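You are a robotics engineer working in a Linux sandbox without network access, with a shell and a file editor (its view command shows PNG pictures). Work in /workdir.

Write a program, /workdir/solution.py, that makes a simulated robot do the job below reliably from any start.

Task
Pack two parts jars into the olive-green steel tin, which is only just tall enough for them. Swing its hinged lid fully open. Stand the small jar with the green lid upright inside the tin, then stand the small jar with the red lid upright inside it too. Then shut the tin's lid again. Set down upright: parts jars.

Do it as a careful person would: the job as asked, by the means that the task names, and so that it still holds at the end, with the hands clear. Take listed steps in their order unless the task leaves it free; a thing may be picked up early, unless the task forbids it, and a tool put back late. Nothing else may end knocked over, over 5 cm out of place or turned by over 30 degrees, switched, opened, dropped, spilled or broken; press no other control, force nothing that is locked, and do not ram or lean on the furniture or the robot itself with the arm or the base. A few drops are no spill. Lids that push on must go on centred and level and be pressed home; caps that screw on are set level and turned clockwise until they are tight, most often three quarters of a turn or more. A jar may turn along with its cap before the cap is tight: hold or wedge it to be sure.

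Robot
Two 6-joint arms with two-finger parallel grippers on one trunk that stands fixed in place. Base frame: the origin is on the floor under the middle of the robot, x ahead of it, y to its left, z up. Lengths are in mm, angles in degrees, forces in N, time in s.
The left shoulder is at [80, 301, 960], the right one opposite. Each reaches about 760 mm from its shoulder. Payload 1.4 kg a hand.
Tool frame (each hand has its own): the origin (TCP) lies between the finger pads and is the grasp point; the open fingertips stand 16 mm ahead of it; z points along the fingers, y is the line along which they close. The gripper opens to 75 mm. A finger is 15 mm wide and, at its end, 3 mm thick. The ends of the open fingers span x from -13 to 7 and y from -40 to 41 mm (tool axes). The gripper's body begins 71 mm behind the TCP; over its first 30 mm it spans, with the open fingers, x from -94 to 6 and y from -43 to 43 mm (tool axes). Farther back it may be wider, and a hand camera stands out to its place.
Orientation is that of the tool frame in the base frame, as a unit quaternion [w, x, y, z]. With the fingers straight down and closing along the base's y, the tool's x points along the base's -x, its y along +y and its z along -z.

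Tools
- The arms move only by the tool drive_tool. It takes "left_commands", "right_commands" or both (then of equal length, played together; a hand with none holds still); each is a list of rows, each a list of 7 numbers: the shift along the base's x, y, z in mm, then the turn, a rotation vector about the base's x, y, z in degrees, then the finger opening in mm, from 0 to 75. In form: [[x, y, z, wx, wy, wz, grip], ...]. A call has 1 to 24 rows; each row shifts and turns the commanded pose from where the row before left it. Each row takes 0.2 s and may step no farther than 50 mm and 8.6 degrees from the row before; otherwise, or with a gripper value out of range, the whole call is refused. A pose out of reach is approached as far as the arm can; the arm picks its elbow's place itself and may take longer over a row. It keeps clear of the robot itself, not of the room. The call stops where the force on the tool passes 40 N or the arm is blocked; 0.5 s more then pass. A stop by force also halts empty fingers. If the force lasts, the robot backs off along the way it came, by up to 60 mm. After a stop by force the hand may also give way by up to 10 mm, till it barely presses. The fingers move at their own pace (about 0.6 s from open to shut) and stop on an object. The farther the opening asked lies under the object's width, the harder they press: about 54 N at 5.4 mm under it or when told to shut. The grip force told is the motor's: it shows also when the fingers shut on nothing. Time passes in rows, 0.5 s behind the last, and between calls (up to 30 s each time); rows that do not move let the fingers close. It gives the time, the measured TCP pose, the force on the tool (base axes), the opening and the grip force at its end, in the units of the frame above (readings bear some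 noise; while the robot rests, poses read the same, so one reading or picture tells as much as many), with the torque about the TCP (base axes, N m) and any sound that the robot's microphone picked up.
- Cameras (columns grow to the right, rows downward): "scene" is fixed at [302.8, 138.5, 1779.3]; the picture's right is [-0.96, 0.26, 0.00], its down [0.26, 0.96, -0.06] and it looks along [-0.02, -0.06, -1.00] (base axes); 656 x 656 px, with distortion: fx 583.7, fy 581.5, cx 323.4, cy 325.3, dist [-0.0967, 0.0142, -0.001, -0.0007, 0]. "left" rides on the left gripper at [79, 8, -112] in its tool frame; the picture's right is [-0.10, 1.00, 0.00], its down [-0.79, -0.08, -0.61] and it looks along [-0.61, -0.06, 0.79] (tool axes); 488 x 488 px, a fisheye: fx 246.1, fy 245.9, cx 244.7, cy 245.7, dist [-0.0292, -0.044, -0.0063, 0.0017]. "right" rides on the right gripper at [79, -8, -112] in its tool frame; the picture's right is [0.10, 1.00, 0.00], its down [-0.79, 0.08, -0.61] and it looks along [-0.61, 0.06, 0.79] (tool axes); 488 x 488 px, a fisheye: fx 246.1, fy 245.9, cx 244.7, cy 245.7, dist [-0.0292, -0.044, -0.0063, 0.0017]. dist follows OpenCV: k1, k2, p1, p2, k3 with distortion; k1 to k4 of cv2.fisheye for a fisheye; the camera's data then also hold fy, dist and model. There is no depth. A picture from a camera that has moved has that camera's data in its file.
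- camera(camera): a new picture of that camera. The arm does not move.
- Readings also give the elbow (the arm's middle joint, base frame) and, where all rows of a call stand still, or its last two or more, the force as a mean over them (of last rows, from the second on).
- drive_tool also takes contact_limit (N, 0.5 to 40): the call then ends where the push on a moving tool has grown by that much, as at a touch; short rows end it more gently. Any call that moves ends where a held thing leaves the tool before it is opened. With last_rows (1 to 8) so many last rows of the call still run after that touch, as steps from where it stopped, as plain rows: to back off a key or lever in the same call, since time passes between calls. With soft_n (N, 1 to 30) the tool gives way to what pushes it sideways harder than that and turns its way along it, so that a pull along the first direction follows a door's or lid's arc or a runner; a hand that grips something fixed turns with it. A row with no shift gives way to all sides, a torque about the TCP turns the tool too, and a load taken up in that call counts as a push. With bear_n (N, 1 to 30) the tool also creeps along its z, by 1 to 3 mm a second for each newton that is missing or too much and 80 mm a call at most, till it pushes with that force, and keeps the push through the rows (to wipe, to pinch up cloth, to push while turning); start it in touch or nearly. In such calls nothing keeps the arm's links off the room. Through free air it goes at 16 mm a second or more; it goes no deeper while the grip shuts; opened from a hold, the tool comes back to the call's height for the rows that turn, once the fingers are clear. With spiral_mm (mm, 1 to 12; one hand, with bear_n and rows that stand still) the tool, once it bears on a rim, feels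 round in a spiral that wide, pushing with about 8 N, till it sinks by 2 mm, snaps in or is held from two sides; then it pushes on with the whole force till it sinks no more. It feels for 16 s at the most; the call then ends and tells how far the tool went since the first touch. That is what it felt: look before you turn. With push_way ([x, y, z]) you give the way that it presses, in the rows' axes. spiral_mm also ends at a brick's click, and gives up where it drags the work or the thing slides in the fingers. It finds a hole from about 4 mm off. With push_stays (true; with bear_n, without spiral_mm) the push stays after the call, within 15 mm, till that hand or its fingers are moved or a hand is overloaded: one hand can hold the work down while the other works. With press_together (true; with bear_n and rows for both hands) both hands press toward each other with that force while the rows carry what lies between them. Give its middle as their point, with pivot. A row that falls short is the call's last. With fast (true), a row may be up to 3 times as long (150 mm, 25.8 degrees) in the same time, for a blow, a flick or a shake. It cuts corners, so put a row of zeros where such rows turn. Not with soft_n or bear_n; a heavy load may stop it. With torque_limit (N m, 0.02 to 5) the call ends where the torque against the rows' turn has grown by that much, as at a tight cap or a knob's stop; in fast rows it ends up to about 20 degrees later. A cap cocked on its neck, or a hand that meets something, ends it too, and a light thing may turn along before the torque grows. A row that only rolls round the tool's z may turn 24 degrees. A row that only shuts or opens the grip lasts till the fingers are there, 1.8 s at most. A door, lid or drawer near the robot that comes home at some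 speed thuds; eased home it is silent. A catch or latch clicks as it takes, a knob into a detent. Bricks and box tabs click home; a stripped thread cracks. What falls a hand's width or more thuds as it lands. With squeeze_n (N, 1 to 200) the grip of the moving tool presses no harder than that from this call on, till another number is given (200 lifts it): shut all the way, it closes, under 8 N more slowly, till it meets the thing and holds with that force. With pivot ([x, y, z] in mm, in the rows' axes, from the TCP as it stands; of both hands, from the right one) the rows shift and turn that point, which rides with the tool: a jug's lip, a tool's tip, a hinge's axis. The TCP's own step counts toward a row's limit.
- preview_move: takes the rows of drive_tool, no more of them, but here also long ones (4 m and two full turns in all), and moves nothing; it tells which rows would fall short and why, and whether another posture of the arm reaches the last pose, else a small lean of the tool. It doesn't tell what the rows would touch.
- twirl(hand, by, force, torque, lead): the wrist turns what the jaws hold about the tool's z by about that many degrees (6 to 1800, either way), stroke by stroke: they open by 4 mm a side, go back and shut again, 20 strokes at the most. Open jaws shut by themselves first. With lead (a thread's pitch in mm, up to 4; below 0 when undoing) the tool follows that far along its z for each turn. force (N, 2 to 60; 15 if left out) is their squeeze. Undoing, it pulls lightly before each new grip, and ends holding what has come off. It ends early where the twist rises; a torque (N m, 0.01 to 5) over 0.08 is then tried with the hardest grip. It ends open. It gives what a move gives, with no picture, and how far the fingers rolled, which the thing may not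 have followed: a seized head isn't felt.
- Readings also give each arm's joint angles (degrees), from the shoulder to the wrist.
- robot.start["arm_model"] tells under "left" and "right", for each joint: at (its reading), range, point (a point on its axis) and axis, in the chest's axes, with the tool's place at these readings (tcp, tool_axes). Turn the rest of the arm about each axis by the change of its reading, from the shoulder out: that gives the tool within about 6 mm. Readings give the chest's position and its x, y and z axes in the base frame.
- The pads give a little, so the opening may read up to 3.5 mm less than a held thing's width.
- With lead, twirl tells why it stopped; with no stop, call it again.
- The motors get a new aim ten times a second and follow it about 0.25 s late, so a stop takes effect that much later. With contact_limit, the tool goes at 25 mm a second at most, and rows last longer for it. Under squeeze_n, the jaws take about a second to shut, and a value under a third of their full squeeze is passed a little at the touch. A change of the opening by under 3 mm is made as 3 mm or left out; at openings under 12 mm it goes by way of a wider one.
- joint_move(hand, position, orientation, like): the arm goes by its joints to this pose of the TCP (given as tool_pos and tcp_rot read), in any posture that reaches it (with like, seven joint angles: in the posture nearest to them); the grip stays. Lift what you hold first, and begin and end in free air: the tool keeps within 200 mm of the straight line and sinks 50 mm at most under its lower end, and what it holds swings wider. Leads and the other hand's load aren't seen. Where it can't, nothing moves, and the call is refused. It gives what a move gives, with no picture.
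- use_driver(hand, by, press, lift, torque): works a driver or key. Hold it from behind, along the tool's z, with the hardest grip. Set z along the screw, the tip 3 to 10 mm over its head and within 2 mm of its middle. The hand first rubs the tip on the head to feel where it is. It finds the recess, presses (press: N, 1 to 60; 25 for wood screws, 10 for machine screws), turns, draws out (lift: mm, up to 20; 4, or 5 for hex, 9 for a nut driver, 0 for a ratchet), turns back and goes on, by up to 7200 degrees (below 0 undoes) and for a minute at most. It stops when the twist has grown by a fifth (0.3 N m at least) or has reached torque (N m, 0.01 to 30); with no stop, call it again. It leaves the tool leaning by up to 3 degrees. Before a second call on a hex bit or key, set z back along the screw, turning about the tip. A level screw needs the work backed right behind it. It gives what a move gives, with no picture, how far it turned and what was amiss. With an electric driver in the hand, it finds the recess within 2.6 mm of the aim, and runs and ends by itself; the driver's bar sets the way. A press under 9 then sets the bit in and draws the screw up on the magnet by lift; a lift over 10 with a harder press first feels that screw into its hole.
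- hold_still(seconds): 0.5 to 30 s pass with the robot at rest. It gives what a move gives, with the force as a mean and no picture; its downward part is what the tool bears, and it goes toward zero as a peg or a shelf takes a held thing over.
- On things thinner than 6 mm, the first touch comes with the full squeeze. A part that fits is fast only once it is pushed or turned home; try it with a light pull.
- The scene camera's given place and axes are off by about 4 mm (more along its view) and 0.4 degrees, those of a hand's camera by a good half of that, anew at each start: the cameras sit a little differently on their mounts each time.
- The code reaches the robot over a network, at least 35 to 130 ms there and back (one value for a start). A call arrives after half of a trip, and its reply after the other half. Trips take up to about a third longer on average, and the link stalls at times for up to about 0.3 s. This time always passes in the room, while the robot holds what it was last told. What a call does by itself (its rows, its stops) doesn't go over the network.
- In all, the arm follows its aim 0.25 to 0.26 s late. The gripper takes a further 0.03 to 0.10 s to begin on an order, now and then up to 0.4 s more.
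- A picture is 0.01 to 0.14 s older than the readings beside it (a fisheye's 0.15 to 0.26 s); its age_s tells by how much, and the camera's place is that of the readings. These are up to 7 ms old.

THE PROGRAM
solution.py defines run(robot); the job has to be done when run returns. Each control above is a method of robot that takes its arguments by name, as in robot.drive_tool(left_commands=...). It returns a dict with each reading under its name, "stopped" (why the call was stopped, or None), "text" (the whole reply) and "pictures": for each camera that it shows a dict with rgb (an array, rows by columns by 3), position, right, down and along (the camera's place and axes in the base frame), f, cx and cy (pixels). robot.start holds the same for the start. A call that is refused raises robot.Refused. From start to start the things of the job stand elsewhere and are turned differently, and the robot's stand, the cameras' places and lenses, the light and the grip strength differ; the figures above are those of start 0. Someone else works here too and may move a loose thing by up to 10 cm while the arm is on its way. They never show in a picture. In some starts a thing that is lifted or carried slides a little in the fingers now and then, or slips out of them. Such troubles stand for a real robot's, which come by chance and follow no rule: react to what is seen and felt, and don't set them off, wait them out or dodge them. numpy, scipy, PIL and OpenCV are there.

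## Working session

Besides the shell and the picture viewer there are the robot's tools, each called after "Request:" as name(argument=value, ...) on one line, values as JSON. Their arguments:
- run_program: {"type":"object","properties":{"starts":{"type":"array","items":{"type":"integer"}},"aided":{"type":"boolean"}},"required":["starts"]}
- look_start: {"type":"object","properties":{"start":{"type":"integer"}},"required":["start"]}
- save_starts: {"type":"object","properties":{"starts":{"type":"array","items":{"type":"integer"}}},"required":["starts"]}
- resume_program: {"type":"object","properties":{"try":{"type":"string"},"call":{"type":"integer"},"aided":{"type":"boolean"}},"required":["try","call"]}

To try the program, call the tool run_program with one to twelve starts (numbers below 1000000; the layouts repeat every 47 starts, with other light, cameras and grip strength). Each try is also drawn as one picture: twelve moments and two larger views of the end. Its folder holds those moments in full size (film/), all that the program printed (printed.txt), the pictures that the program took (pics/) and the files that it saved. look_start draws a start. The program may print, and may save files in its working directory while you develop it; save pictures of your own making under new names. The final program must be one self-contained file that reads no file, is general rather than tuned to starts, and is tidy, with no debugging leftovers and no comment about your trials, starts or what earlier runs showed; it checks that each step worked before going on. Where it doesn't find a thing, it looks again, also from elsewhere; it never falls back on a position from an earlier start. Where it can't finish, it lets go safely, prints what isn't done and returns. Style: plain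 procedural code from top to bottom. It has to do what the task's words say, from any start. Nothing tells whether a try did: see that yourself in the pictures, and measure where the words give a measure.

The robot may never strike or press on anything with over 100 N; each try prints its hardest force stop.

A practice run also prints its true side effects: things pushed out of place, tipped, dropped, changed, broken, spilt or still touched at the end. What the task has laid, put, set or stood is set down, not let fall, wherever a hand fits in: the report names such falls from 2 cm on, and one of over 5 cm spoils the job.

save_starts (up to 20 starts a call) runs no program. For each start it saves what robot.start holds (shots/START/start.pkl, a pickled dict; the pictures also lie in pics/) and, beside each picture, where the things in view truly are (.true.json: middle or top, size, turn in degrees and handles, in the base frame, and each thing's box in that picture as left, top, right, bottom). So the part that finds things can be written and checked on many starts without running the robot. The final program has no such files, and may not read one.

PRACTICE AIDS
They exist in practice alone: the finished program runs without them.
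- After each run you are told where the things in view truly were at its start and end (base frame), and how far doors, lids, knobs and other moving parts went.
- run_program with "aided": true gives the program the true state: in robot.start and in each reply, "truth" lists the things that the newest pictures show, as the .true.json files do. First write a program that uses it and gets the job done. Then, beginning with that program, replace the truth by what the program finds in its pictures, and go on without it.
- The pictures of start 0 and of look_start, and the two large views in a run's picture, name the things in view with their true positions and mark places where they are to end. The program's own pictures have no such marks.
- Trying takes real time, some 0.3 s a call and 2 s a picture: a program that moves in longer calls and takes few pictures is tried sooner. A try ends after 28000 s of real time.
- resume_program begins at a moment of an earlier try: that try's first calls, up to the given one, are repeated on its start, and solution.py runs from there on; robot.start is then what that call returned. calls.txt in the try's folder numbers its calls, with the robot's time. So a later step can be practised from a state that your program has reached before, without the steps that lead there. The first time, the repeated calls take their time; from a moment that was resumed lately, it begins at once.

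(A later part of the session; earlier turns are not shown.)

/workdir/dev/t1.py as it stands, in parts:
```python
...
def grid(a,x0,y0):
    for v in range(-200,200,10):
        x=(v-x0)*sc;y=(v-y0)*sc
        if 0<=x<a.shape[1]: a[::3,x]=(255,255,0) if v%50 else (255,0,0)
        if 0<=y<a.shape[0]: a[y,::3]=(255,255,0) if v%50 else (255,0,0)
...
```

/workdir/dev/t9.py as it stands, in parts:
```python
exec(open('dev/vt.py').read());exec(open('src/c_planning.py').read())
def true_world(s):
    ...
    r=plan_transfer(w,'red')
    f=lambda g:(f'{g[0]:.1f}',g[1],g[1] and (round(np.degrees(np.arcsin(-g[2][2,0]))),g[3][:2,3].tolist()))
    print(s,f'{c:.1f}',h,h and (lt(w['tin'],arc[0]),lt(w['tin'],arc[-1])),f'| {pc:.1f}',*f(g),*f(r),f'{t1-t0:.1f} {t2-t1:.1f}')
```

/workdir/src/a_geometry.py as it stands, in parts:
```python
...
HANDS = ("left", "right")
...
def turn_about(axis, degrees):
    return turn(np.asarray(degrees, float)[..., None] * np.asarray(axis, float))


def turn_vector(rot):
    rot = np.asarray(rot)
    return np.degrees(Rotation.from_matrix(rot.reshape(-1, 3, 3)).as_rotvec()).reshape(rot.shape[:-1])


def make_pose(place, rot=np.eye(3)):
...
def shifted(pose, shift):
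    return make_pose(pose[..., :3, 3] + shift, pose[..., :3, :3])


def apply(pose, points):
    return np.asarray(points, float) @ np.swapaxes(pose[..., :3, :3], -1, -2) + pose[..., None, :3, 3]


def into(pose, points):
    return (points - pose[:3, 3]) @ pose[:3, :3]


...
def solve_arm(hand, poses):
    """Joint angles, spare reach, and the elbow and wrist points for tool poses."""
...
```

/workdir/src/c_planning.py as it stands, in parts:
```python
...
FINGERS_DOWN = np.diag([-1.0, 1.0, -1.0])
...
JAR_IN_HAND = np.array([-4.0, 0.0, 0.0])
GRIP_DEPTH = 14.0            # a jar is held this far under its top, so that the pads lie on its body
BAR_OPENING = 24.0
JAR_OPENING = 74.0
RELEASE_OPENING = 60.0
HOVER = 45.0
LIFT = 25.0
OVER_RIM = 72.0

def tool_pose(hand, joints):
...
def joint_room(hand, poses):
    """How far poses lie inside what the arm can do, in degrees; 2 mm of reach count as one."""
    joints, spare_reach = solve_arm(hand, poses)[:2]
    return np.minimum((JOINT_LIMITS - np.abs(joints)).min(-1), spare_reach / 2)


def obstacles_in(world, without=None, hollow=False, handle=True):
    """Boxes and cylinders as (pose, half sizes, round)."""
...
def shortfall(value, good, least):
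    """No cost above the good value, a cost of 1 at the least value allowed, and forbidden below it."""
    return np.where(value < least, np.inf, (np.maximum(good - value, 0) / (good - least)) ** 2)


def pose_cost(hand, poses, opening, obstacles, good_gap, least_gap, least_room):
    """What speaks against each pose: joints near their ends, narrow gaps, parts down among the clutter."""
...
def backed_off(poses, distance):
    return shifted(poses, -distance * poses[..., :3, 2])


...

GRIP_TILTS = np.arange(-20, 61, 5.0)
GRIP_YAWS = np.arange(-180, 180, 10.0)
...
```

View /workdir/dev/h.png

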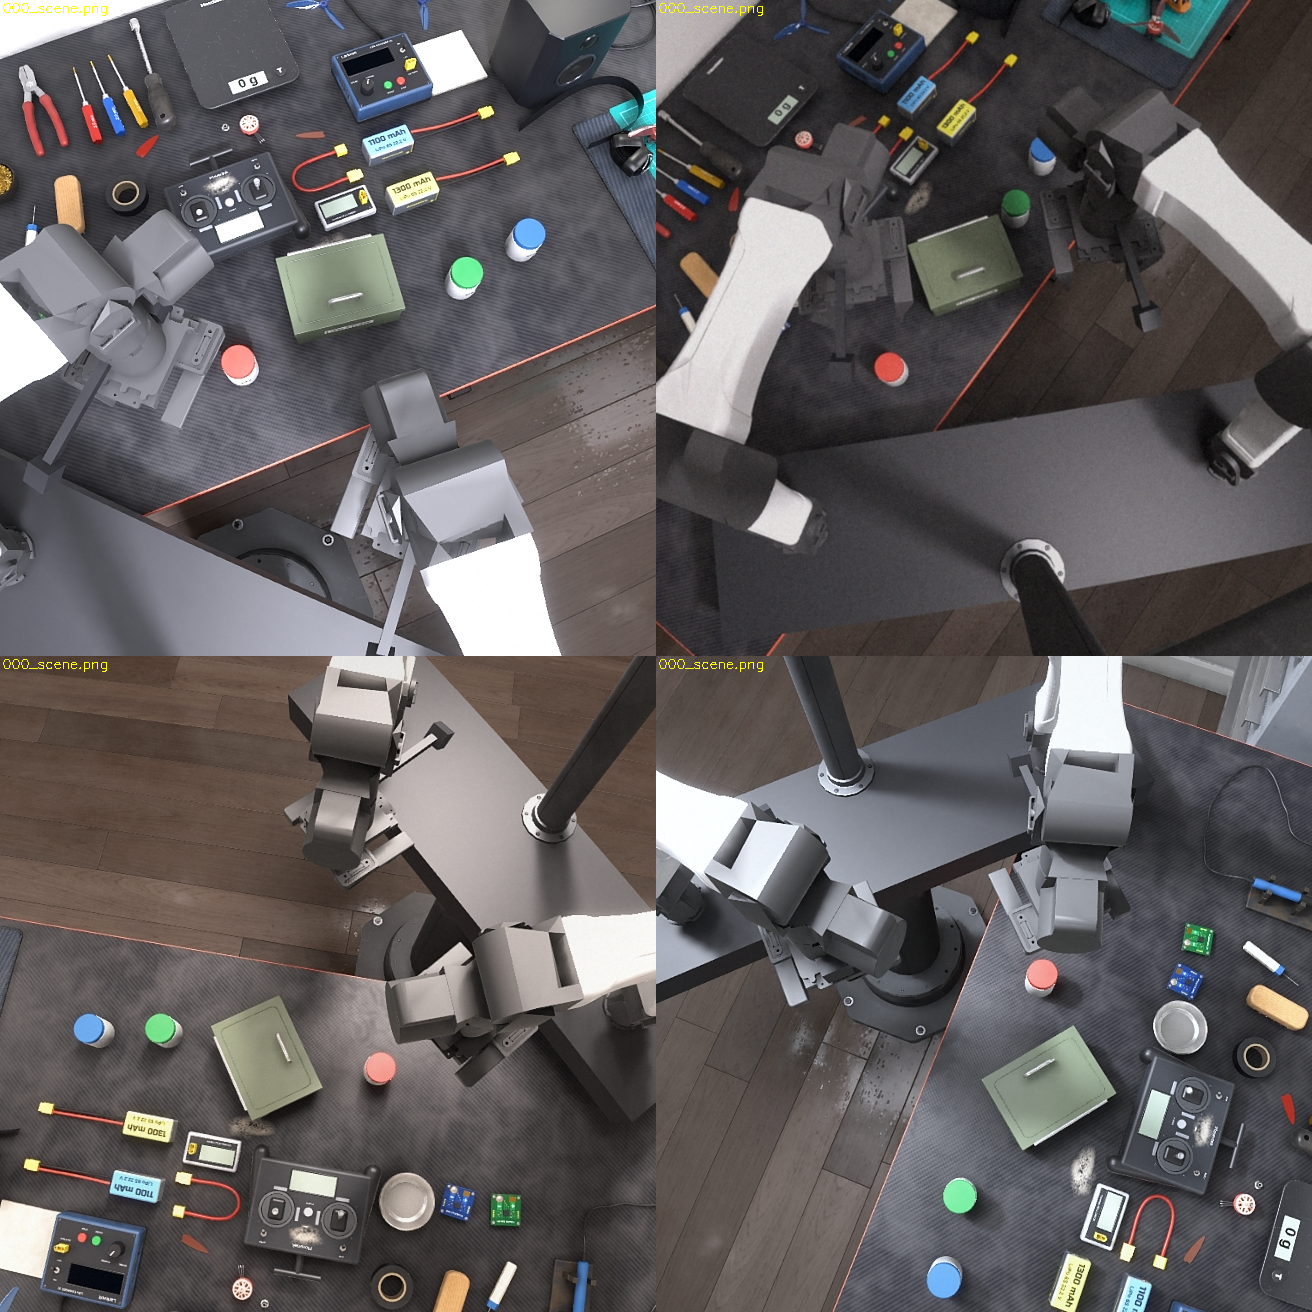

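```bash
cd /workdir && python3 - <<'EOF'
s=open('src/c_planning.py').read()
i=s.index('GRIP_TILTS = ')
s=s[:i]+'''GRIP_TILTS = np.arange(-20, 66, 5.0)
GRIP_YAWS = np.arange(-180, 180, 10.0)


def grip_poses(jar, tilts, yaws):
    """Grips on a jar with the pads along its sides, for each tilt and each yaw about its axis."""
    rot = turn_about(UP, yaws)[None] @ turn_about([0, -1, 0], tilts)[:, None] @ FINGERS_DOWN
    return jar @ make_pose([0, 0, -GRIP_DEPTH] - rot @ JAR_IN_HAND, rot)


def summed_cost(hand, stages, obstacles, good_gap, least_gap, least_room):
    """The cost of passing through several (poses, opening), worked out only where it is still possible."""
    total = np.zeros(stages[0][0].shape[:-2])
    for poses, _ in stages:
        total[joint_room(hand, poses) < least_room] = np.inf
    for poses, opening in stages:
        live = np.isfinite(total)
        total[live] += pose_cost(hand, poses[live], opening, obstacles, good_gap, least_gap, least_room) * 2 / len(stages)
    return total


def pick_cost(world, colour, hand, grips, least_room=5.0):
    stages = [(backed_off(grips, d), JAR_OPENING) for d in (0.0, HOVER / 2, HOVER)]
    stages.append((shifted(grips, LIFT * UP), 2 * JAR_RADIUS))
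    return summed_cost(hand, stages, obstacles_in(world, without=colour), 14.0, 2.0, least_room)


def place_cost(world, colour, hand, grips, least_room=5.0):
    stages = [(shifted(grips, height * UP), RELEASE_OPENING) for height in (0.0, OVER_RIM, OVER_RIM / 3)]
    return summed_cost(hand, stages, obstacles_in(world, without=colour, hollow=True), 9.0, 0.0, least_room)


def is_inside(world, jar):
    middle = into(world["tin"], apply(jar, [[0, 0, -JAR_HEIGHT / 2]]))[0]
    return abs(middle[0]) < TIN_HALF[0] - 10 and abs(middle[1]) < TIN_HALF[1] - 10


def slots_in(world, colour, sides=(-1, 1)):
    """Free places for a jar's top in the tin's frame, and what speaks against each."""
    others = [into(world["tin"], jar[:3, 3]) for name, jar in world["jars"].items() if name != colour and is_inside(world, jar)]
    across = (20, 26, 32, 38, 44) if others else (26, 32, 38, 44)
    slots = np.array([(side * x, y, 2.0 + JAR_HEIGHT) for side in sides for x in across for y in range(-24, 25, 8)])
    gap = (TIN_HALF[:2] - 2.0 - JAR_RADIUS - np.abs(slots[:, :2])).min(1)
    for other in others:
        gap = np.minimum(gap, np.linalg.norm((slots - other)[:, :2], axis=1) - 2 * JAR_RADIUS)
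    cost = shortfall(gap, 15.0, 5.0) + (0.0 if others else ((44 - np.abs(slots[:, 0])) / 18) ** 2)
    return slots[np.isfinite(cost)], cost[np.isfinite(cost)]


def plan_transfer(world, colour, sides=(-1, 1), hands=HANDS):
    """The best way to take a standing jar into the tin: cost, hand, the grip, the slot, and the grip there."""
    best = (np.inf, None, None, None, None)
    slots, slot_costs = slots_in(world, colour, sides)
    for hand in hands:
        grips = grip_poses(world["jars"][colour], GRIP_TILTS, GRIP_YAWS)
        picks = pick_cost(world, colour, hand, grips) + ((GRIP_TILTS[:, None] - 15) / 60) ** 2
        for tilt in np.argsort(picks.min(1)):
            if picks[tilt].min() >= best[0] or not len(slots):
                break
            over_slots = grip_poses(world["tin"] @ make_pose(slots)[:, None], GRIP_TILTS[[tilt]], GRIP_YAWS)
            costs = place_cost(world, colour, hand, over_slots) + slot_costs[:, None] + picks[tilt].min()
            if costs.min() < best[0]:
                slot, yaw = np.unravel_index(costs.argmin(), costs.shape)
                best = (costs.min(), hand, grips[tilt, picks[tilt].argmin()], make_pose(slots[slot]), over_slots[slot, yaw])
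    return best


def plan_packing(world):
    """The cost of packing both jars into the open tin, and the end of the tin that the green one gets."""
    world = {**world, "angle": LID_OPEN}
    best = (np.inf, 1)
    for side in (-1, 1):
        cost, _, _, slot, _ = plan_transfer(world, "green", (side,))
        if cost < best[0]:
            cost += plan_transfer({**world, "jars": {**world["jars"], "green": world["tin"] @ slot}}, "red")[0]
            best = min(best, (cost, side))
    return best
'''
s=s.replace("GRIP_DEPTH = 14.0 ","GRIP_DEPTH = 9.0 ").replace("RELEASE_OPENING = 60.0","RELEASE_OPENING = 55.0").replace("OVER_RIM = 72.0","OVER_RIM = 74.0")
open('src/c_planning.py','w').write(s)
EOF
sed -i 's/g\[3\]\[:2,3\].tolist()))/g[3][:2,3].tolist(),round(yaw_of(np.linalg.inv(w["tin"])@g[4]))))/' dev/t9.py; python3 dev/t9.py
```

```text
[ 20.  30.  80.  40.  25. -50.]
0 0.5 right ((10, 35), (-90, 5)) | 1.2 0.9 right (45, [38.0, -8.0], 0) 0.3 left (-5, [-26.0, -8.0], 0) 0.1 0.2
1 inf None None | 1.1 1.0 right (40, [32.0, -8.0], -100) 0.1 left (20, [-32.0, -8.0], 170) 0.1 0.3
2 0.5 right ((15, 30), (85, 5)) | 5.2 0.7 right (40, [-38.0, -8.0], 180) 4.5 right (60, [26.0, 0.0], -170) 0.1 0.2
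3 0.5 left ((15, 5), (70, 0)) | 0.8 0.5 right (35, [-38.0, -8.0], -180) 0.2 right (20, [32.0, -8.0], 170) 0.2 0.5
4 0.9 left ((0, 25), (90, 50)) | 0.7 0.6 right (40, [38.0, 0.0], -170) 0.1 left (20, [-32.0, -8.0], 170) 0.1 0.5
5 inf None None | 0.7 0.6 right (45, [-38.0, 0.0], -10) 0.1 right (15, [32.0, -8.0], 0) 0.1 0.2
6 0.6 left ((0, 5), (70, -5)) | inf 0.3 right (15, [-38.0, -8.0], 180) inf None None 0.1 0.3
7 inf None None | 1.8 1.6 right (55, [-38.0, 0.0], -10) 0.2 left (25, [26.0, -16.0], -100) 0.1 0.2
8 0.4 right ((15, 5), (75, 5)) | 0.8 0.6 right (25, [-38.0, -8.0], 170) 0.2 left (25, [32.0, -8.0], 10) 0.1 0.5
9 0.3 left ((10, 5), (75, 0)) | 0.6 0.5 right (30, [-38.0, -8.0], -180) 0.2 left (20, [32.0, -8.0], 10) 0.1 0.4
10 0.9 left ((0, 20), (90, 50)) | 1.7 1.6 right (50, [32.0, 8.0], -130) 0.1 left (15, [-32.0, -8.0], -180) 0.1 0.2
11 0.3 right ((5, 5), (85, 20)) | 0.6 0.5 right (30, [-38.0, -8.0], 0) 0.1 right (15, [26.0, -8.0], 0) 0.1 0.4
12 0.6 left ((0, 45), (90, 15)) | 1.0 0.8 right (45, [38.0, 0.0], -170) 0.2 right (30, [-26.0, -16.0], -80) 0.1 0.4
13 0.5 right ((5, 35), (-90, 20)) | 0.5 0.4 right (25, [38.0, -8.0], 10) 0.1 left (15, [-32.0, -8.0], 0) 0.1 0.6
14 0.4 right ((5, 5), (70, 0)) | 0.7 0.5 right (35, [-38.0, -8.0], 180) 0.1 right (20, [32.0, -8.0], 170) 0.2 0.7
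15 1.0 left ((-5, 10), (30, 15)) | 0.7 0.4 left (25, [38.0, -8.0], -180) 0.3 left (-5, [-26.0, -8.0], -180) 0.2 0.5
16 1.5 right ((-5, 10), (70, 50)) | 3.6 2.9 right (60, [-38.0, 8.0], -20) 0.7 left (-10, [26.0, -8.0], 180) 0.1 0.3
17 1.0 right ((0, 20), (-90, 55)) | 0.5 0.3 right (15, [38.0, -8.0], 0) 0.2 right (25, [-26.0, -8.0], 0) 0.1 1.1
18 0.6 right ((5, 10), (70, 20)) | 0.7 0.5 right (40, [-38.0, 0.0], -10) 0.2 left (20, [26.0, -8.0], 0) 0.1 0.6
19 0.5 left ((0, 10), (70, 15)) | 0.4 0.3 right (20, [-38.0, -8.0], 10) 0.1 left (15, [26.0, -8.0], 0) 0.2 0.7
20 0.9 left ((0, 20), (90, 55)) | 0.8 0.7 right (40, [38.0, 0.0], -170) 0.1 left (15, [-32.0, -8.0], -180) 0.1 0.6
21 0.4 right ((0, 15), (85, 25)) | 2.0 1.9 right (55, [-38.0, 0.0], -10) 0.1 left (15, [26.0, -8.0], 0) 0.1 0.3
22 0.6 right ((0, 30), (-90, 35)) | 0.7 0.6 right (40, [-38.0, 0.0], -10) 0.2 right (25, [26.0, -8.0], 0) 0.1 0.5
23 1.0 right ((-5, 10), (30, 15)) | 0.4 0.3 right (15, [-38.0, -8.0], 0) 0.1 right (15, [26.0, -8.0], 180) 0.2 1.0
24 0.5 left ((5, 10), (70, 10)) | 0.5 0.5 right (30, [38.0, -8.0], 180) 0.1 left (15, [-26.0, -8.0], 180) 0.1 0.6
25 0.7 left ((30, 5), (80, 0)) | inf 0.7 right (40, [-38.0, -8.0], 180) inf None None 0.2 0.2
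26 0.8 right ((0, 10), (55, 0)) | 0.4 0.3 right (15, [38.0, -8.0], 0) 0.1 right (15, [-26.0, -8.0], -180) 0.2 0.8
27 0.5 right ((5, 30), (-90, 20)) | 2.7 2.6 right (60, [-38.0, 8.0], -20) 0.2 right (25, [32.0, -8.0], 0) 0.1 0.2
28 0.4 right ((0, 25), (-90, 15)) | 2.3 2.2 right (55, [-38.0, 0.0], -10) 0.2 left (25, [32.0, -8.0], 0) 0.1 0.2
29 0.6 left ((5, 15), (70, 15)) | 1.6 1.5 left (55, [-38.0, 0.0], -10) 0.1 left (15, [26.0, -8.0], 0) 0.2 0.5
30 0.5 right ((5, 5), (75, -5)) | 0.4 0.3 right (15, [-38.0, -8.0], -180) 0.1 right (15, [32.0, -8.0], -180) 0.2 0.8
31 0.9 right ((0, 15), (-90, 55)) | 0.7 0.6 right (45, [-38.0, 0.0], -10) 0.1 right (15, [26.0, -8.0], 0) 0.1 0.3
32 0.8 left ((0, 10), (50, 5)) | 1.5 0.3 right (15, [-38.0, -8.0], -180) 1.2 left (45, [32.0, 0.0], -170) 0.2 0.5
33 0.4 left ((0, 5), (75, 0)) | 0.5 0.3 right (15, [-38.0, -8.0], -180) 0.2 left (0, [26.0, -8.0], -180) 0.1 0.7
34 inf None None | 1.0 0.8 right (40, [-32.0, 0.0], -50) 0.2 left (25, [32.0, -8.0], 180) 0.1 0.5
35 0.3 right ((15, 10), (85, 0)) | inf inf None None 0.4 right (20, [38.0, -8.0], 10) 0.1 0.0
36 1.0 left ((-5, 10), (30, 15)) | 0.8 0.3 left (15, [38.0, -8.0], 180) 0.5 left (-10, [-32.0, 0.0], 170) 0.1 0.7
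37 0.3 right ((5, 15), (85, 15)) | 1.2 1.1 right (50, [-38.0, 0.0], -10) 0.1 left (15, [26.0, -8.0], 0) 0.1 0.2
38 0.4 left ((10, 5), (75, 0)) | 0.5 0.4 right (25, [-38.0, -8.0], -180) 0.1 left (20, [32.0, -8.0], 170) 0.1 0.3
39 0.5 right ((5, 35), (90, 20)) | 1.0 0.5 right (35, [-38.0, -8.0], -180) 0.4 right (45, [26.0, 0.0], -170) 0.2 0.4
```

```bash
cd /workdir && cat > dev/e2.py <<'EOF'
import pickle
def rpose(r,h):
    w,x,y,z=r[h+'_tcp_rot'];return make_pose(r[h+'_tool_pos'],Rotation.from_quat([x,y,z,w]).as_matrix())
def run(robot):
    r=robot.start;rng=np.random.default_rng(0)
    aim={h:rpose(r,h) for h in HANDS};log=[]
    bases={'left':[np.array([15,25,85,55,0,0.]),np.array([10,50,70,25,20,60.])],'right':[np.array([-15,25,85,55,0,0.]),np.array([-10,50,70,25,-20,-60.])]}
    for b in range(2):
      q={h:bases[h][b].copy() for h in HANDS}
      for i in range(22):
        rows={}
        for h in HANDS:
            if i: q[h]=q[h]+rng.normal(size=6)*(2.5 if i%3==0 else 0.7)-0.2*(q[h]-bases[h][b])
            P=tool_pose(h,q[h]);n=20 if i==0 else 2
            rows[h+'_commands']=[[*map(float,(P[:3,3]-aim[h][:3,3])/n),*map(float,turn_vector(P[:3,:3]@aim[h][:3,:3].T)/n),75.]]*n
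            aim[h]=P
        r=robot.drive_tool(**rows)
        if r['stopped']: print(r['text'])
        r2=robot.hold_still(seconds=0.5) if i%4==1 else r
        for h in HANDS: log.append((h,b,q[h].copy(),solve_arm(h,rpose(r,h))[0],solve_arm(h,rpose(r2,h))[0],r[h+'_force'],r[h+'_joint angles'],rpose(r,h)[:3,3]))
    pickle.dump(log,open('log.pkl','wb'))
EOF
cat src/a_geometry.py src/c_planning.py dev/e2.py > solution.py; python3 -c "
exec(open('solution.py').read())
for q in ([15,25,85,55,0,0.],[10,50,70,25,20,60.]): print(tool_pose('left',q).round(1))
"
```

```text
[[-9.000e-01 -3.000e-01  3.000e-01  4.483e+02]
 [-2.000e-01  1.000e+00  1.000e-01  4.040e+02]
 [-3.000e-01  0.000e+00 -1.000e+00  9.284e+02]
 [ 0.000e+00  0.000e+00  0.000e+00  1.000e+00]]
[[-7.000e-01  5.000e-01  5.000e-01  6.062e+02]
 [ 7.000e-01  6.000e-01  4.000e-01  4.904e+02]
 [-0.000e+00  6.000e-01 -8.000e-01  8.686e+02]
 [ 0.000e+00  0.000e+00  0.000e+00  1.000e+00]]
```

```bash
cd /workdir && sed -i 's/\[10,50,70,25,20,60.\]/[0,40,72,20,20,60.]/; s/\[-10,50,70,25,-20,-60.\]/[0,40,72,20,-20,-60.]/' dev/e2.py && cat src/a_geometry.py src/c_planning.py dev/e2.py > solution.py; python3 -c "
exec(open('solution.py').read())
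for q in ([0,40,72,20,20,60.],): print(tool_pose('left',q)[:3,3].round(1))
"
```

```text
[646.1 392.7 964.4]
```

Request:
run_program(starts=[33,1,6], aided=true)

```text
start 33: the program ran to its end; ended at 64 s after 56 calls; force stops 0; side effects: none; picture: runs/006_start33/film.png
truly, at the start (base frame, mm): battery tin lid middle [381.0, 65.0, 814.0], turned to -0.0 degrees (shut 0.0, open 100.0); M5 parts jar middle [483.0, -45.0, 777.0], turned -45.0 degrees; M3 parts jar middle [243.0, 196.0, 777.0], turned -45.0 degrees; red jar lid middle [243.0, 196.0, 802.0], turned -45.0 degrees; steel battery tin middle [380.0, 71.0, 781.0], turned 4.0 degrees; green jar lid middle [483.0, -45.0, 802.0], turned -45.0 degrees; radio throttle stick middle [501.0, 297.0, 811.0], turned to -25.0 degrees (shut -25.0, open 25.0); parts dish middle [412.0, 344.0, 762.0], turned -45.0 degrees; radio yaw gimbal middle [509.0, 305.0, 788.0], turned to 0.0 degrees (shut -25.0, open 25.0); circuit board middle [350.0, 392.0, 756.0], turned -53.0 degrees; radio power button middle [539.0, 270.0, 792.0], slid to -0.0 (shut 0.0, open 2.0); radio pitch stick middle [574.0, 240.0, 814.0], turned to -0.0 degrees (shut -25.0, open 25.0); radio controller middle [543.0, 275.0, 774.0], turned -45.0 degrees; radio roll gimbal middle [574.0, 240.0, 788.0], turned to 0.0 degrees (shut -25.0, open 25.0); circuit board middle [297.0, 445.0, 756.0], turned -39.0 degrees; blue jar lid middle [575.0, -108.0, 802.0], turned -45.0 degrees
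truly, at the end (base frame, mm): battery tin lid middle [381.0, 65.0, 814.0], turned to -0.0 degrees (shut 0.0, open 100.0); M5 parts jar middle [483.0, -45.0, 777.0], turned -45.0 degrees; M3 parts jar middle [243.0, 196.0, 777.0], turned -45.0 degrees; spare 2306 motor bell middle [682.0, 308.0, 769.0], turned to -0.0 degrees (shut 0.0, open 360.0); stray lock nut middle [672.0, 346.0, 754.0], turned 6.0 degrees; spare 2306 motor middle [679.0, 300.0, 756.0], turned -25.0 degrees; radio pitch stick middle [574.0, 240.0, 814.0], turned to -0.0 degrees (shut -25.0, open 25.0); broken propeller piece middle [594.0, 446.0, 753.0], turned -15.0 degrees; radio power button middle [539.0, 270.0, 792.0], slid to -0.0 (shut 0.0, open 2.0); radio throttle stick middle [501.0, 297.0, 811.0], turned to -25.0 degrees (shut -25.0, open 25.0); hex driver middle [672.0, 526.0, 757.0], turned 51.0 degrees; radio roll gimbal middle [574.0, 240.0, 788.0], turned to 0.0 degrees (shut -25.0, open 25.0); radio yaw gimbal middle [509.0, 305.0, 788.0], turned to 0.0 degrees (shut -25.0, open 25.0); nut driver middle [714.0, 502.0, 765.0], turned 43.0 degrees; kitchen scale tare button middle [791.0, 303.0, 769.0], slid to -0.0 (shut 0.0, open 2.0); radio controller middle [543.0, 275.0, 774.0], turned -45.0 degrees
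truly, parts that move: battery tin lid turns from 0 (shut) to 100 (open) degrees: -0 at the start, -0 to -0 on the way, -0 at the end; radio throttle stick turns from -25 (shut) to 25 (open) degrees: -25 at the start, -25 to -25 on the way, -25 at the end; radio yaw gimbal turns from -25 (shut) to 25 (open) degrees: 0 at the start, 0 to 0 on the way, 0 at the end; radio power button slides from 0 (shut) to 2 (open) mm: -0 at the start, -0 to -0 on the way, -0 at the end; radio pitch stick turns from -25 (shut) to 25 (open) degrees: -0 at the start, -0 to -0 on the way, -0 at the end; radio roll gimbal turns from -25 (shut) to 25 (open) degrees: 0 at the start, 0 to 0 on the way, 0 at the end; brass wool slides from 0 (shut) to 7 (open) mm: -0 at the start, -0 to -0 on the way, -0 at the end; spare 2306 motor bell turns from 0 (shut) to 360 (open) degrees: -0 at the start, -0 to -0 on the way, -0 at the end

start 1: the program ran to its end; ended at 64 s after 56 calls; force stops 0; side effects: none; picture: runs/006_start1/film.png
truly, at the start (base frame, mm): battery tin lid middle [545.0, 69.0, 814.0], turned to -0.0 degrees (shut 0.0, open 100.0); M5 parts jar middle [636.0, -85.0, 777.0], turned -45.0 degrees; M3 parts jar middle [396.0, 156.0, 777.0], turned -45.0 degrees; red jar lid middle [396.0, 156.0, 802.0], turned -45.0 degrees; circuit board middle [421.0, 393.0, 756.0], turned -53.0 degrees; parts dish middle [483.0, 345.0, 762.0], turned -45.0 degrees; radio throttle stick middle [571.0, 297.0, 811.0], turned to -25.0 degrees (shut -25.0, open 25.0); circuit board middle [368.0, 446.0, 756.0], turned -39.0 degrees; steel battery tin middle [550.0, 72.0, 781.0], turned -53.0 degrees; radio yaw gimbal middle [580.0, 306.0, 788.0], turned to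 0.0 degrees (shut -25.0, open 25.0); radio power button middle [609.0, 270.0, 792.0], slid to -0.0 (shut 0.0, open 2.0); radio controller middle [614.0, 275.0, 774.0], turned -45.0 degrees; radio pitch stick middle [645.0, 241.0, 814.0], turned to -0.0 degrees (shut -25.0, open 25.0); green jar lid middle [636.0, -85.0, 802.0], turned -45.0 degrees; radio roll gimbal middle [645.0, 241.0, 788.0], turned to 0.0 degrees (shut -25.0, open 25.0)
truly, at the end (base frame, mm): battery tin lid middle [545.0, 69.0, 814.0], turned to -0.0 degrees (shut 0.0, open 100.0); M5 parts jar middle [636.0, -85.0, 777.0], turned -45.0 degrees; steel battery tin top [550.0, 72.0, 752.0], turned -53.0 degrees; M3 parts jar middle [396.0, 156.0, 777.0], turned -45.0 degrees; radio throttle stick middle [571.0, 297.0, 811.0], turned to -25.0 degrees (shut -25.0, open 25.0); radio yaw gimbal middle [580.0, 306.0, 788.0], turned to 0.0 degrees (shut -25.0, open 25.0); radio beeper switch middle [676.0, 255.0, 803.0], turned to -20.0 degrees (shut -20.0, open 20.0); radio power button middle [609.0, 270.0, 792.0], slid to -0.0 (shut 0.0, open 2.0); radio pitch stick middle [645.0, 241.0, 814.0], turned to -0.0 degrees (shut -25.0, open 25.0); insulating tape middle [573.0, 432.0, 759.0], turned -45.0 degrees; spare 2306 motor bell middle [753.0, 308.0, 769.0], turned to -0.0 degrees (shut 0.0, open 360.0); radio roll gimbal middle [645.0, 241.0, 788.0], turned to 0.0 degrees (shut -25.0, open 25.0); radio controller middle [614.0, 275.0, 774.0], turned -45.0 degrees; spare 2306 motor middle [749.0, 300.0, 756.0], turned -25.0 degrees; hex driver middle [743.0, 526.0, 757.0], turned 51.0 degrees; hex driver middle [718.0, 551.0, 757.0], turned 48.0 degrees
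truly, parts that move: battery tin lid turns from 0 (shut) to 100 (open) degrees: -0 at the start, -0 to -0 on the way, -0 at the end; radio throttle stick turns from -25 (shut) to 25 (open) degrees: -25 at the start, -25 to -25 on the way, -25 at the end; radio yaw gimbal turns from -25 (shut) to 25 (open) degrees: 0 at the start, 0 to 0 on the way, 0 at the end; radio power button slides from 0 (shut) to 2 (open) mm: -0 at the start, -0 to -0 on the way, -0 at the end; radio pitch stick turns from -25 (shut) to 25 (open) degrees: -0 at the start, -0 to -0 on the way, -0 at the end; radio roll gimbal turns from -25 (shut) to 25 (open) degrees: 0 at the start, 0 to 0 on the way, 0 at the end; brass wool slides from 0 (shut) to 7 (open) mm: -0 at the start, -0 to -0 on the way, -0 at the end; spare 2306 motor bell turns from 0 (shut) to 360 (open) degrees: -0 at the start, -0 to -0 on the way, -0 at the end

start 6: the program ran to its end; ended at 64 s after 56 calls; force stops 0; side effects: none; picture: runs/006_start6/film.png
truly, at the start (base frame, mm): battery tin lid middle [377.0, 124.0, 814.0], turned to -0.0 degrees (shut 0.0, open 100.0); M5 parts jar middle [495.0, -56.0, 777.0], turned -45.0 degrees; M3 parts jar middle [254.0, 184.0, 777.0], turned -45.0 degrees; red jar lid middle [254.0, 184.0, 802.0], turned -45.0 degrees; steel battery tin middle [373.0, 129.0, 781.0], turned 39.0 degrees; radio throttle stick middle [501.0, 297.0, 811.0], turned to -25.0 degrees (shut -25.0, open 25.0); parts dish middle [412.0, 345.0, 762.0], turned -45.0 degrees; circuit board middle [350.0, 393.0, 756.0], turned -53.0 degrees; green jar lid middle [495.0, -56.0, 802.0], turned -45.0 degrees; radio yaw gimbal middle [509.0, 306.0, 788.0], turned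 to 0.0 degrees (shut -25.0, open 25.0); radio arm switch middle [523.0, 337.0, 803.0], turned to -20.0 degrees (shut -20.0, open 20.0); circuit board middle [297.0, 446.0, 756.0], turned -39.0 degrees; radio power button middle [539.0, 270.0, 792.0], slid to -0.0 (shut 0.0, open 2.0); radio controller middle [543.0, 275.0, 774.0], turned -45.0 degrees; radio pitch stick middle [574.0, 241.0, 814.0], turned to -0.0 degrees (shut -25.0, open 25.0); radio roll gimbal middle [574.0, 241.0, 788.0], turned to 0.0 degrees (shut -25.0, open 25.0)
truly, at the end (base frame, mm): battery tin lid middle [377.0, 124.0, 814.0], turned to -0.0 degrees (shut 0.0, open 100.0); M5 parts jar middle [495.0, -56.0, 777.0], turned -45.0 degrees; M3 parts jar middle [254.0, 184.0, 777.0], turned -45.0 degrees; spare 2306 motor bell middle [682.0, 308.0, 769.0], turned to -0.0 degrees (shut 0.0, open 360.0); stray lock nut middle [672.0, 347.0, 754.0], turned 6.0 degrees; radio beeper switch middle [606.0, 255.0, 803.0], turned to -20.0 degrees (shut -20.0, open 20.0); radio arm switch middle [523.0, 337.0, 803.0], turned to -20.0 degrees (shut -20.0, open 20.0); spare 2306 motor middle [679.0, 300.0, 756.0], turned -25.0 degrees; radio pitch stick middle [574.0, 241.0, 814.0], turned to -0.0 degrees (shut -25.0, open 25.0); radio throttle stick middle [501.0, 297.0, 811.0], turned to -25.0 degrees (shut -25.0, open 25.0); radio power button middle [539.0, 270.0, 792.0], slid to -0.0 (shut 0.0, open 2.0); radio roll gimbal middle [574.0, 241.0, 788.0], turned to 0.0 degrees (shut -25.0, open 25.0); radio yaw gimbal middle [509.0, 306.0, 788.0], turned to 0.0 degrees (shut -25.0, open 25.0); nut driver middle [714.0, 502.0, 765.0], turned 43.0 degrees; hex driver middle [647.0, 551.0, 757.0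], turned 48.0 degrees; radio controller middle [543.0, 275.0, 774.0], turned -45.0 degrees
truly, parts that move: battery tin lid turns from 0 (shut) to 100 (open) degrees: -0 at the start, -0 to -0 on the way, -0 at the end; radio throttle stick turns from -25 (shut) to 25 (open) degrees: -25 at the start, -25 to -25 on the way, -25 at the end; radio yaw gimbal turns from -25 (shut) to 25 (open) degrees: 0 at the start, 0 to 0 on the way, 0 at the end; radio arm switch turns from -20 (shut) to 20 (open) degrees: -20 at the start, -20 to -20 on the way, -20 at the end; radio power button slides from 0 (shut) to 2 (open) mm: -0 at the start, -0 to -0 on the way, -0 at the end; radio pitch stick turns from -25 (shut) to 25 (open) degrees: -0 at the start, -0 to -0 on the way, -0 at the end; radio roll gimbal turns from -25 (shut) to 25 (open) degrees: 0 at the start, 0 to 0 on the way, 0 at the end; radio beeper switch turns from -20 (shut) to 20 (open) degrees: -20 at the start, -20 to -20 on the way, -20 at the end
```

```bash
cd /workdir && cat > dev/t12.py <<'EOF'
import pickle,numpy as np,matplotlib
matplotlib.use('Agg');import matplotlib.pyplot as plt
fig,ax=plt.subplots(2,6,figsize=(18,7))
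for s,c in ((33,'r'),(1,'g'),(6,'b')):
    L=pickle.load(open(f'runs/006_start{s}/log.pkl','rb'))
    for i,h in enumerate(('left','right')):
        l=[x for x in L if x[0]==h];q=np.array([x[2] for x in l]);m=np.array([x[3] for x in l]);m2=np.array([x[4] for x in l])
        b=np.array([x[1] for x in l])
        want=q[1:]-m2[:-1];err=(q-m)[1:]
        for j in range(6):
            for bb,mk in ((0,'o'),(1,'x')): ax[i,j].plot(want[b[1:]==bb,j].clip(-5,5),err[b[1:]==bb,j],c+mk,ms=4);ax[i,j].grid(True)
        print(s,h,np.abs(m2-m).max(0).round(2))
plt.tight_layout();plt.savefig('dev/h.png',dpi=80)
EOF
python3 dev/t12.py
```

```text
Traceback (most recent call last):
  File "/workdir/dev/t12.py", line 1, in <module>
    import pickle,numpy as np,matplotlib
ModuleNotFoundError: No module named 'matplotlib'
```

```bash
cd /workdir && cat > dev/t12.py <<'EOF'
import pickle,numpy as np,cv2
im=np.full((700,1800,3),255,np.uint8)
for i in range(2):
  for j in range(6):
    for k in (-1,0,1): cv2.line(im,(j*300+10,i*350+175-k*80),(j*300+290,i*350+175-k*80),(200,200,200))
    cv2.line(im,(j*300+150,i*350+10),(j*300+150,i*350+340),(200,200,200))
for s,c in ((33,(0,0,255)),(1,(0,160,0)),(6,(255,0,0))):
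    L=pickle.load(open(f'runs/006_start{s}/log.pkl','rb'))
    for i,h in enumerate(('left','right')):
        l=[x for x in L if x[0]==h];q=np.array([x[2] for x in l]);m=np.array([x[3] for x in l]);m2=np.array([x[4] for x in l])
        b=np.array([x[1] for x in l])
        want=q[1:]-m2[:-1];err=(q-m)[1:]
        for j in range(6):
            for x,y,bb in zip(want[:,j].clip(-5,5),err[:,j].clip(-2,2),b[1:]): cv2.circle(im,(int(j*300+150+x*27),int(i*350+175-y*80)),3,c,-1 if bb else 1)
        print(s,h,np.abs(m2-m).max(0).round(2))
cv2.imwrite('dev/h.png',im)
EOF
python3 dev/t12.py
```

```text
33 left [0.07 0.16 0.28 0.24 0.19 0.12]
33 right [0.09 0.07 0.09 0.14 0.13 0.06]
1 left [0.07 0.08 0.1  0.14 0.17 0.15]
1 right [0.05 0.13 0.17 0.2  0.14 0.14]
6 left [0.18 0.14 0.28 0.28 0.14 0.16]
6 right [0.06 0.08 0.07 0.06 0.16 0.05]
```

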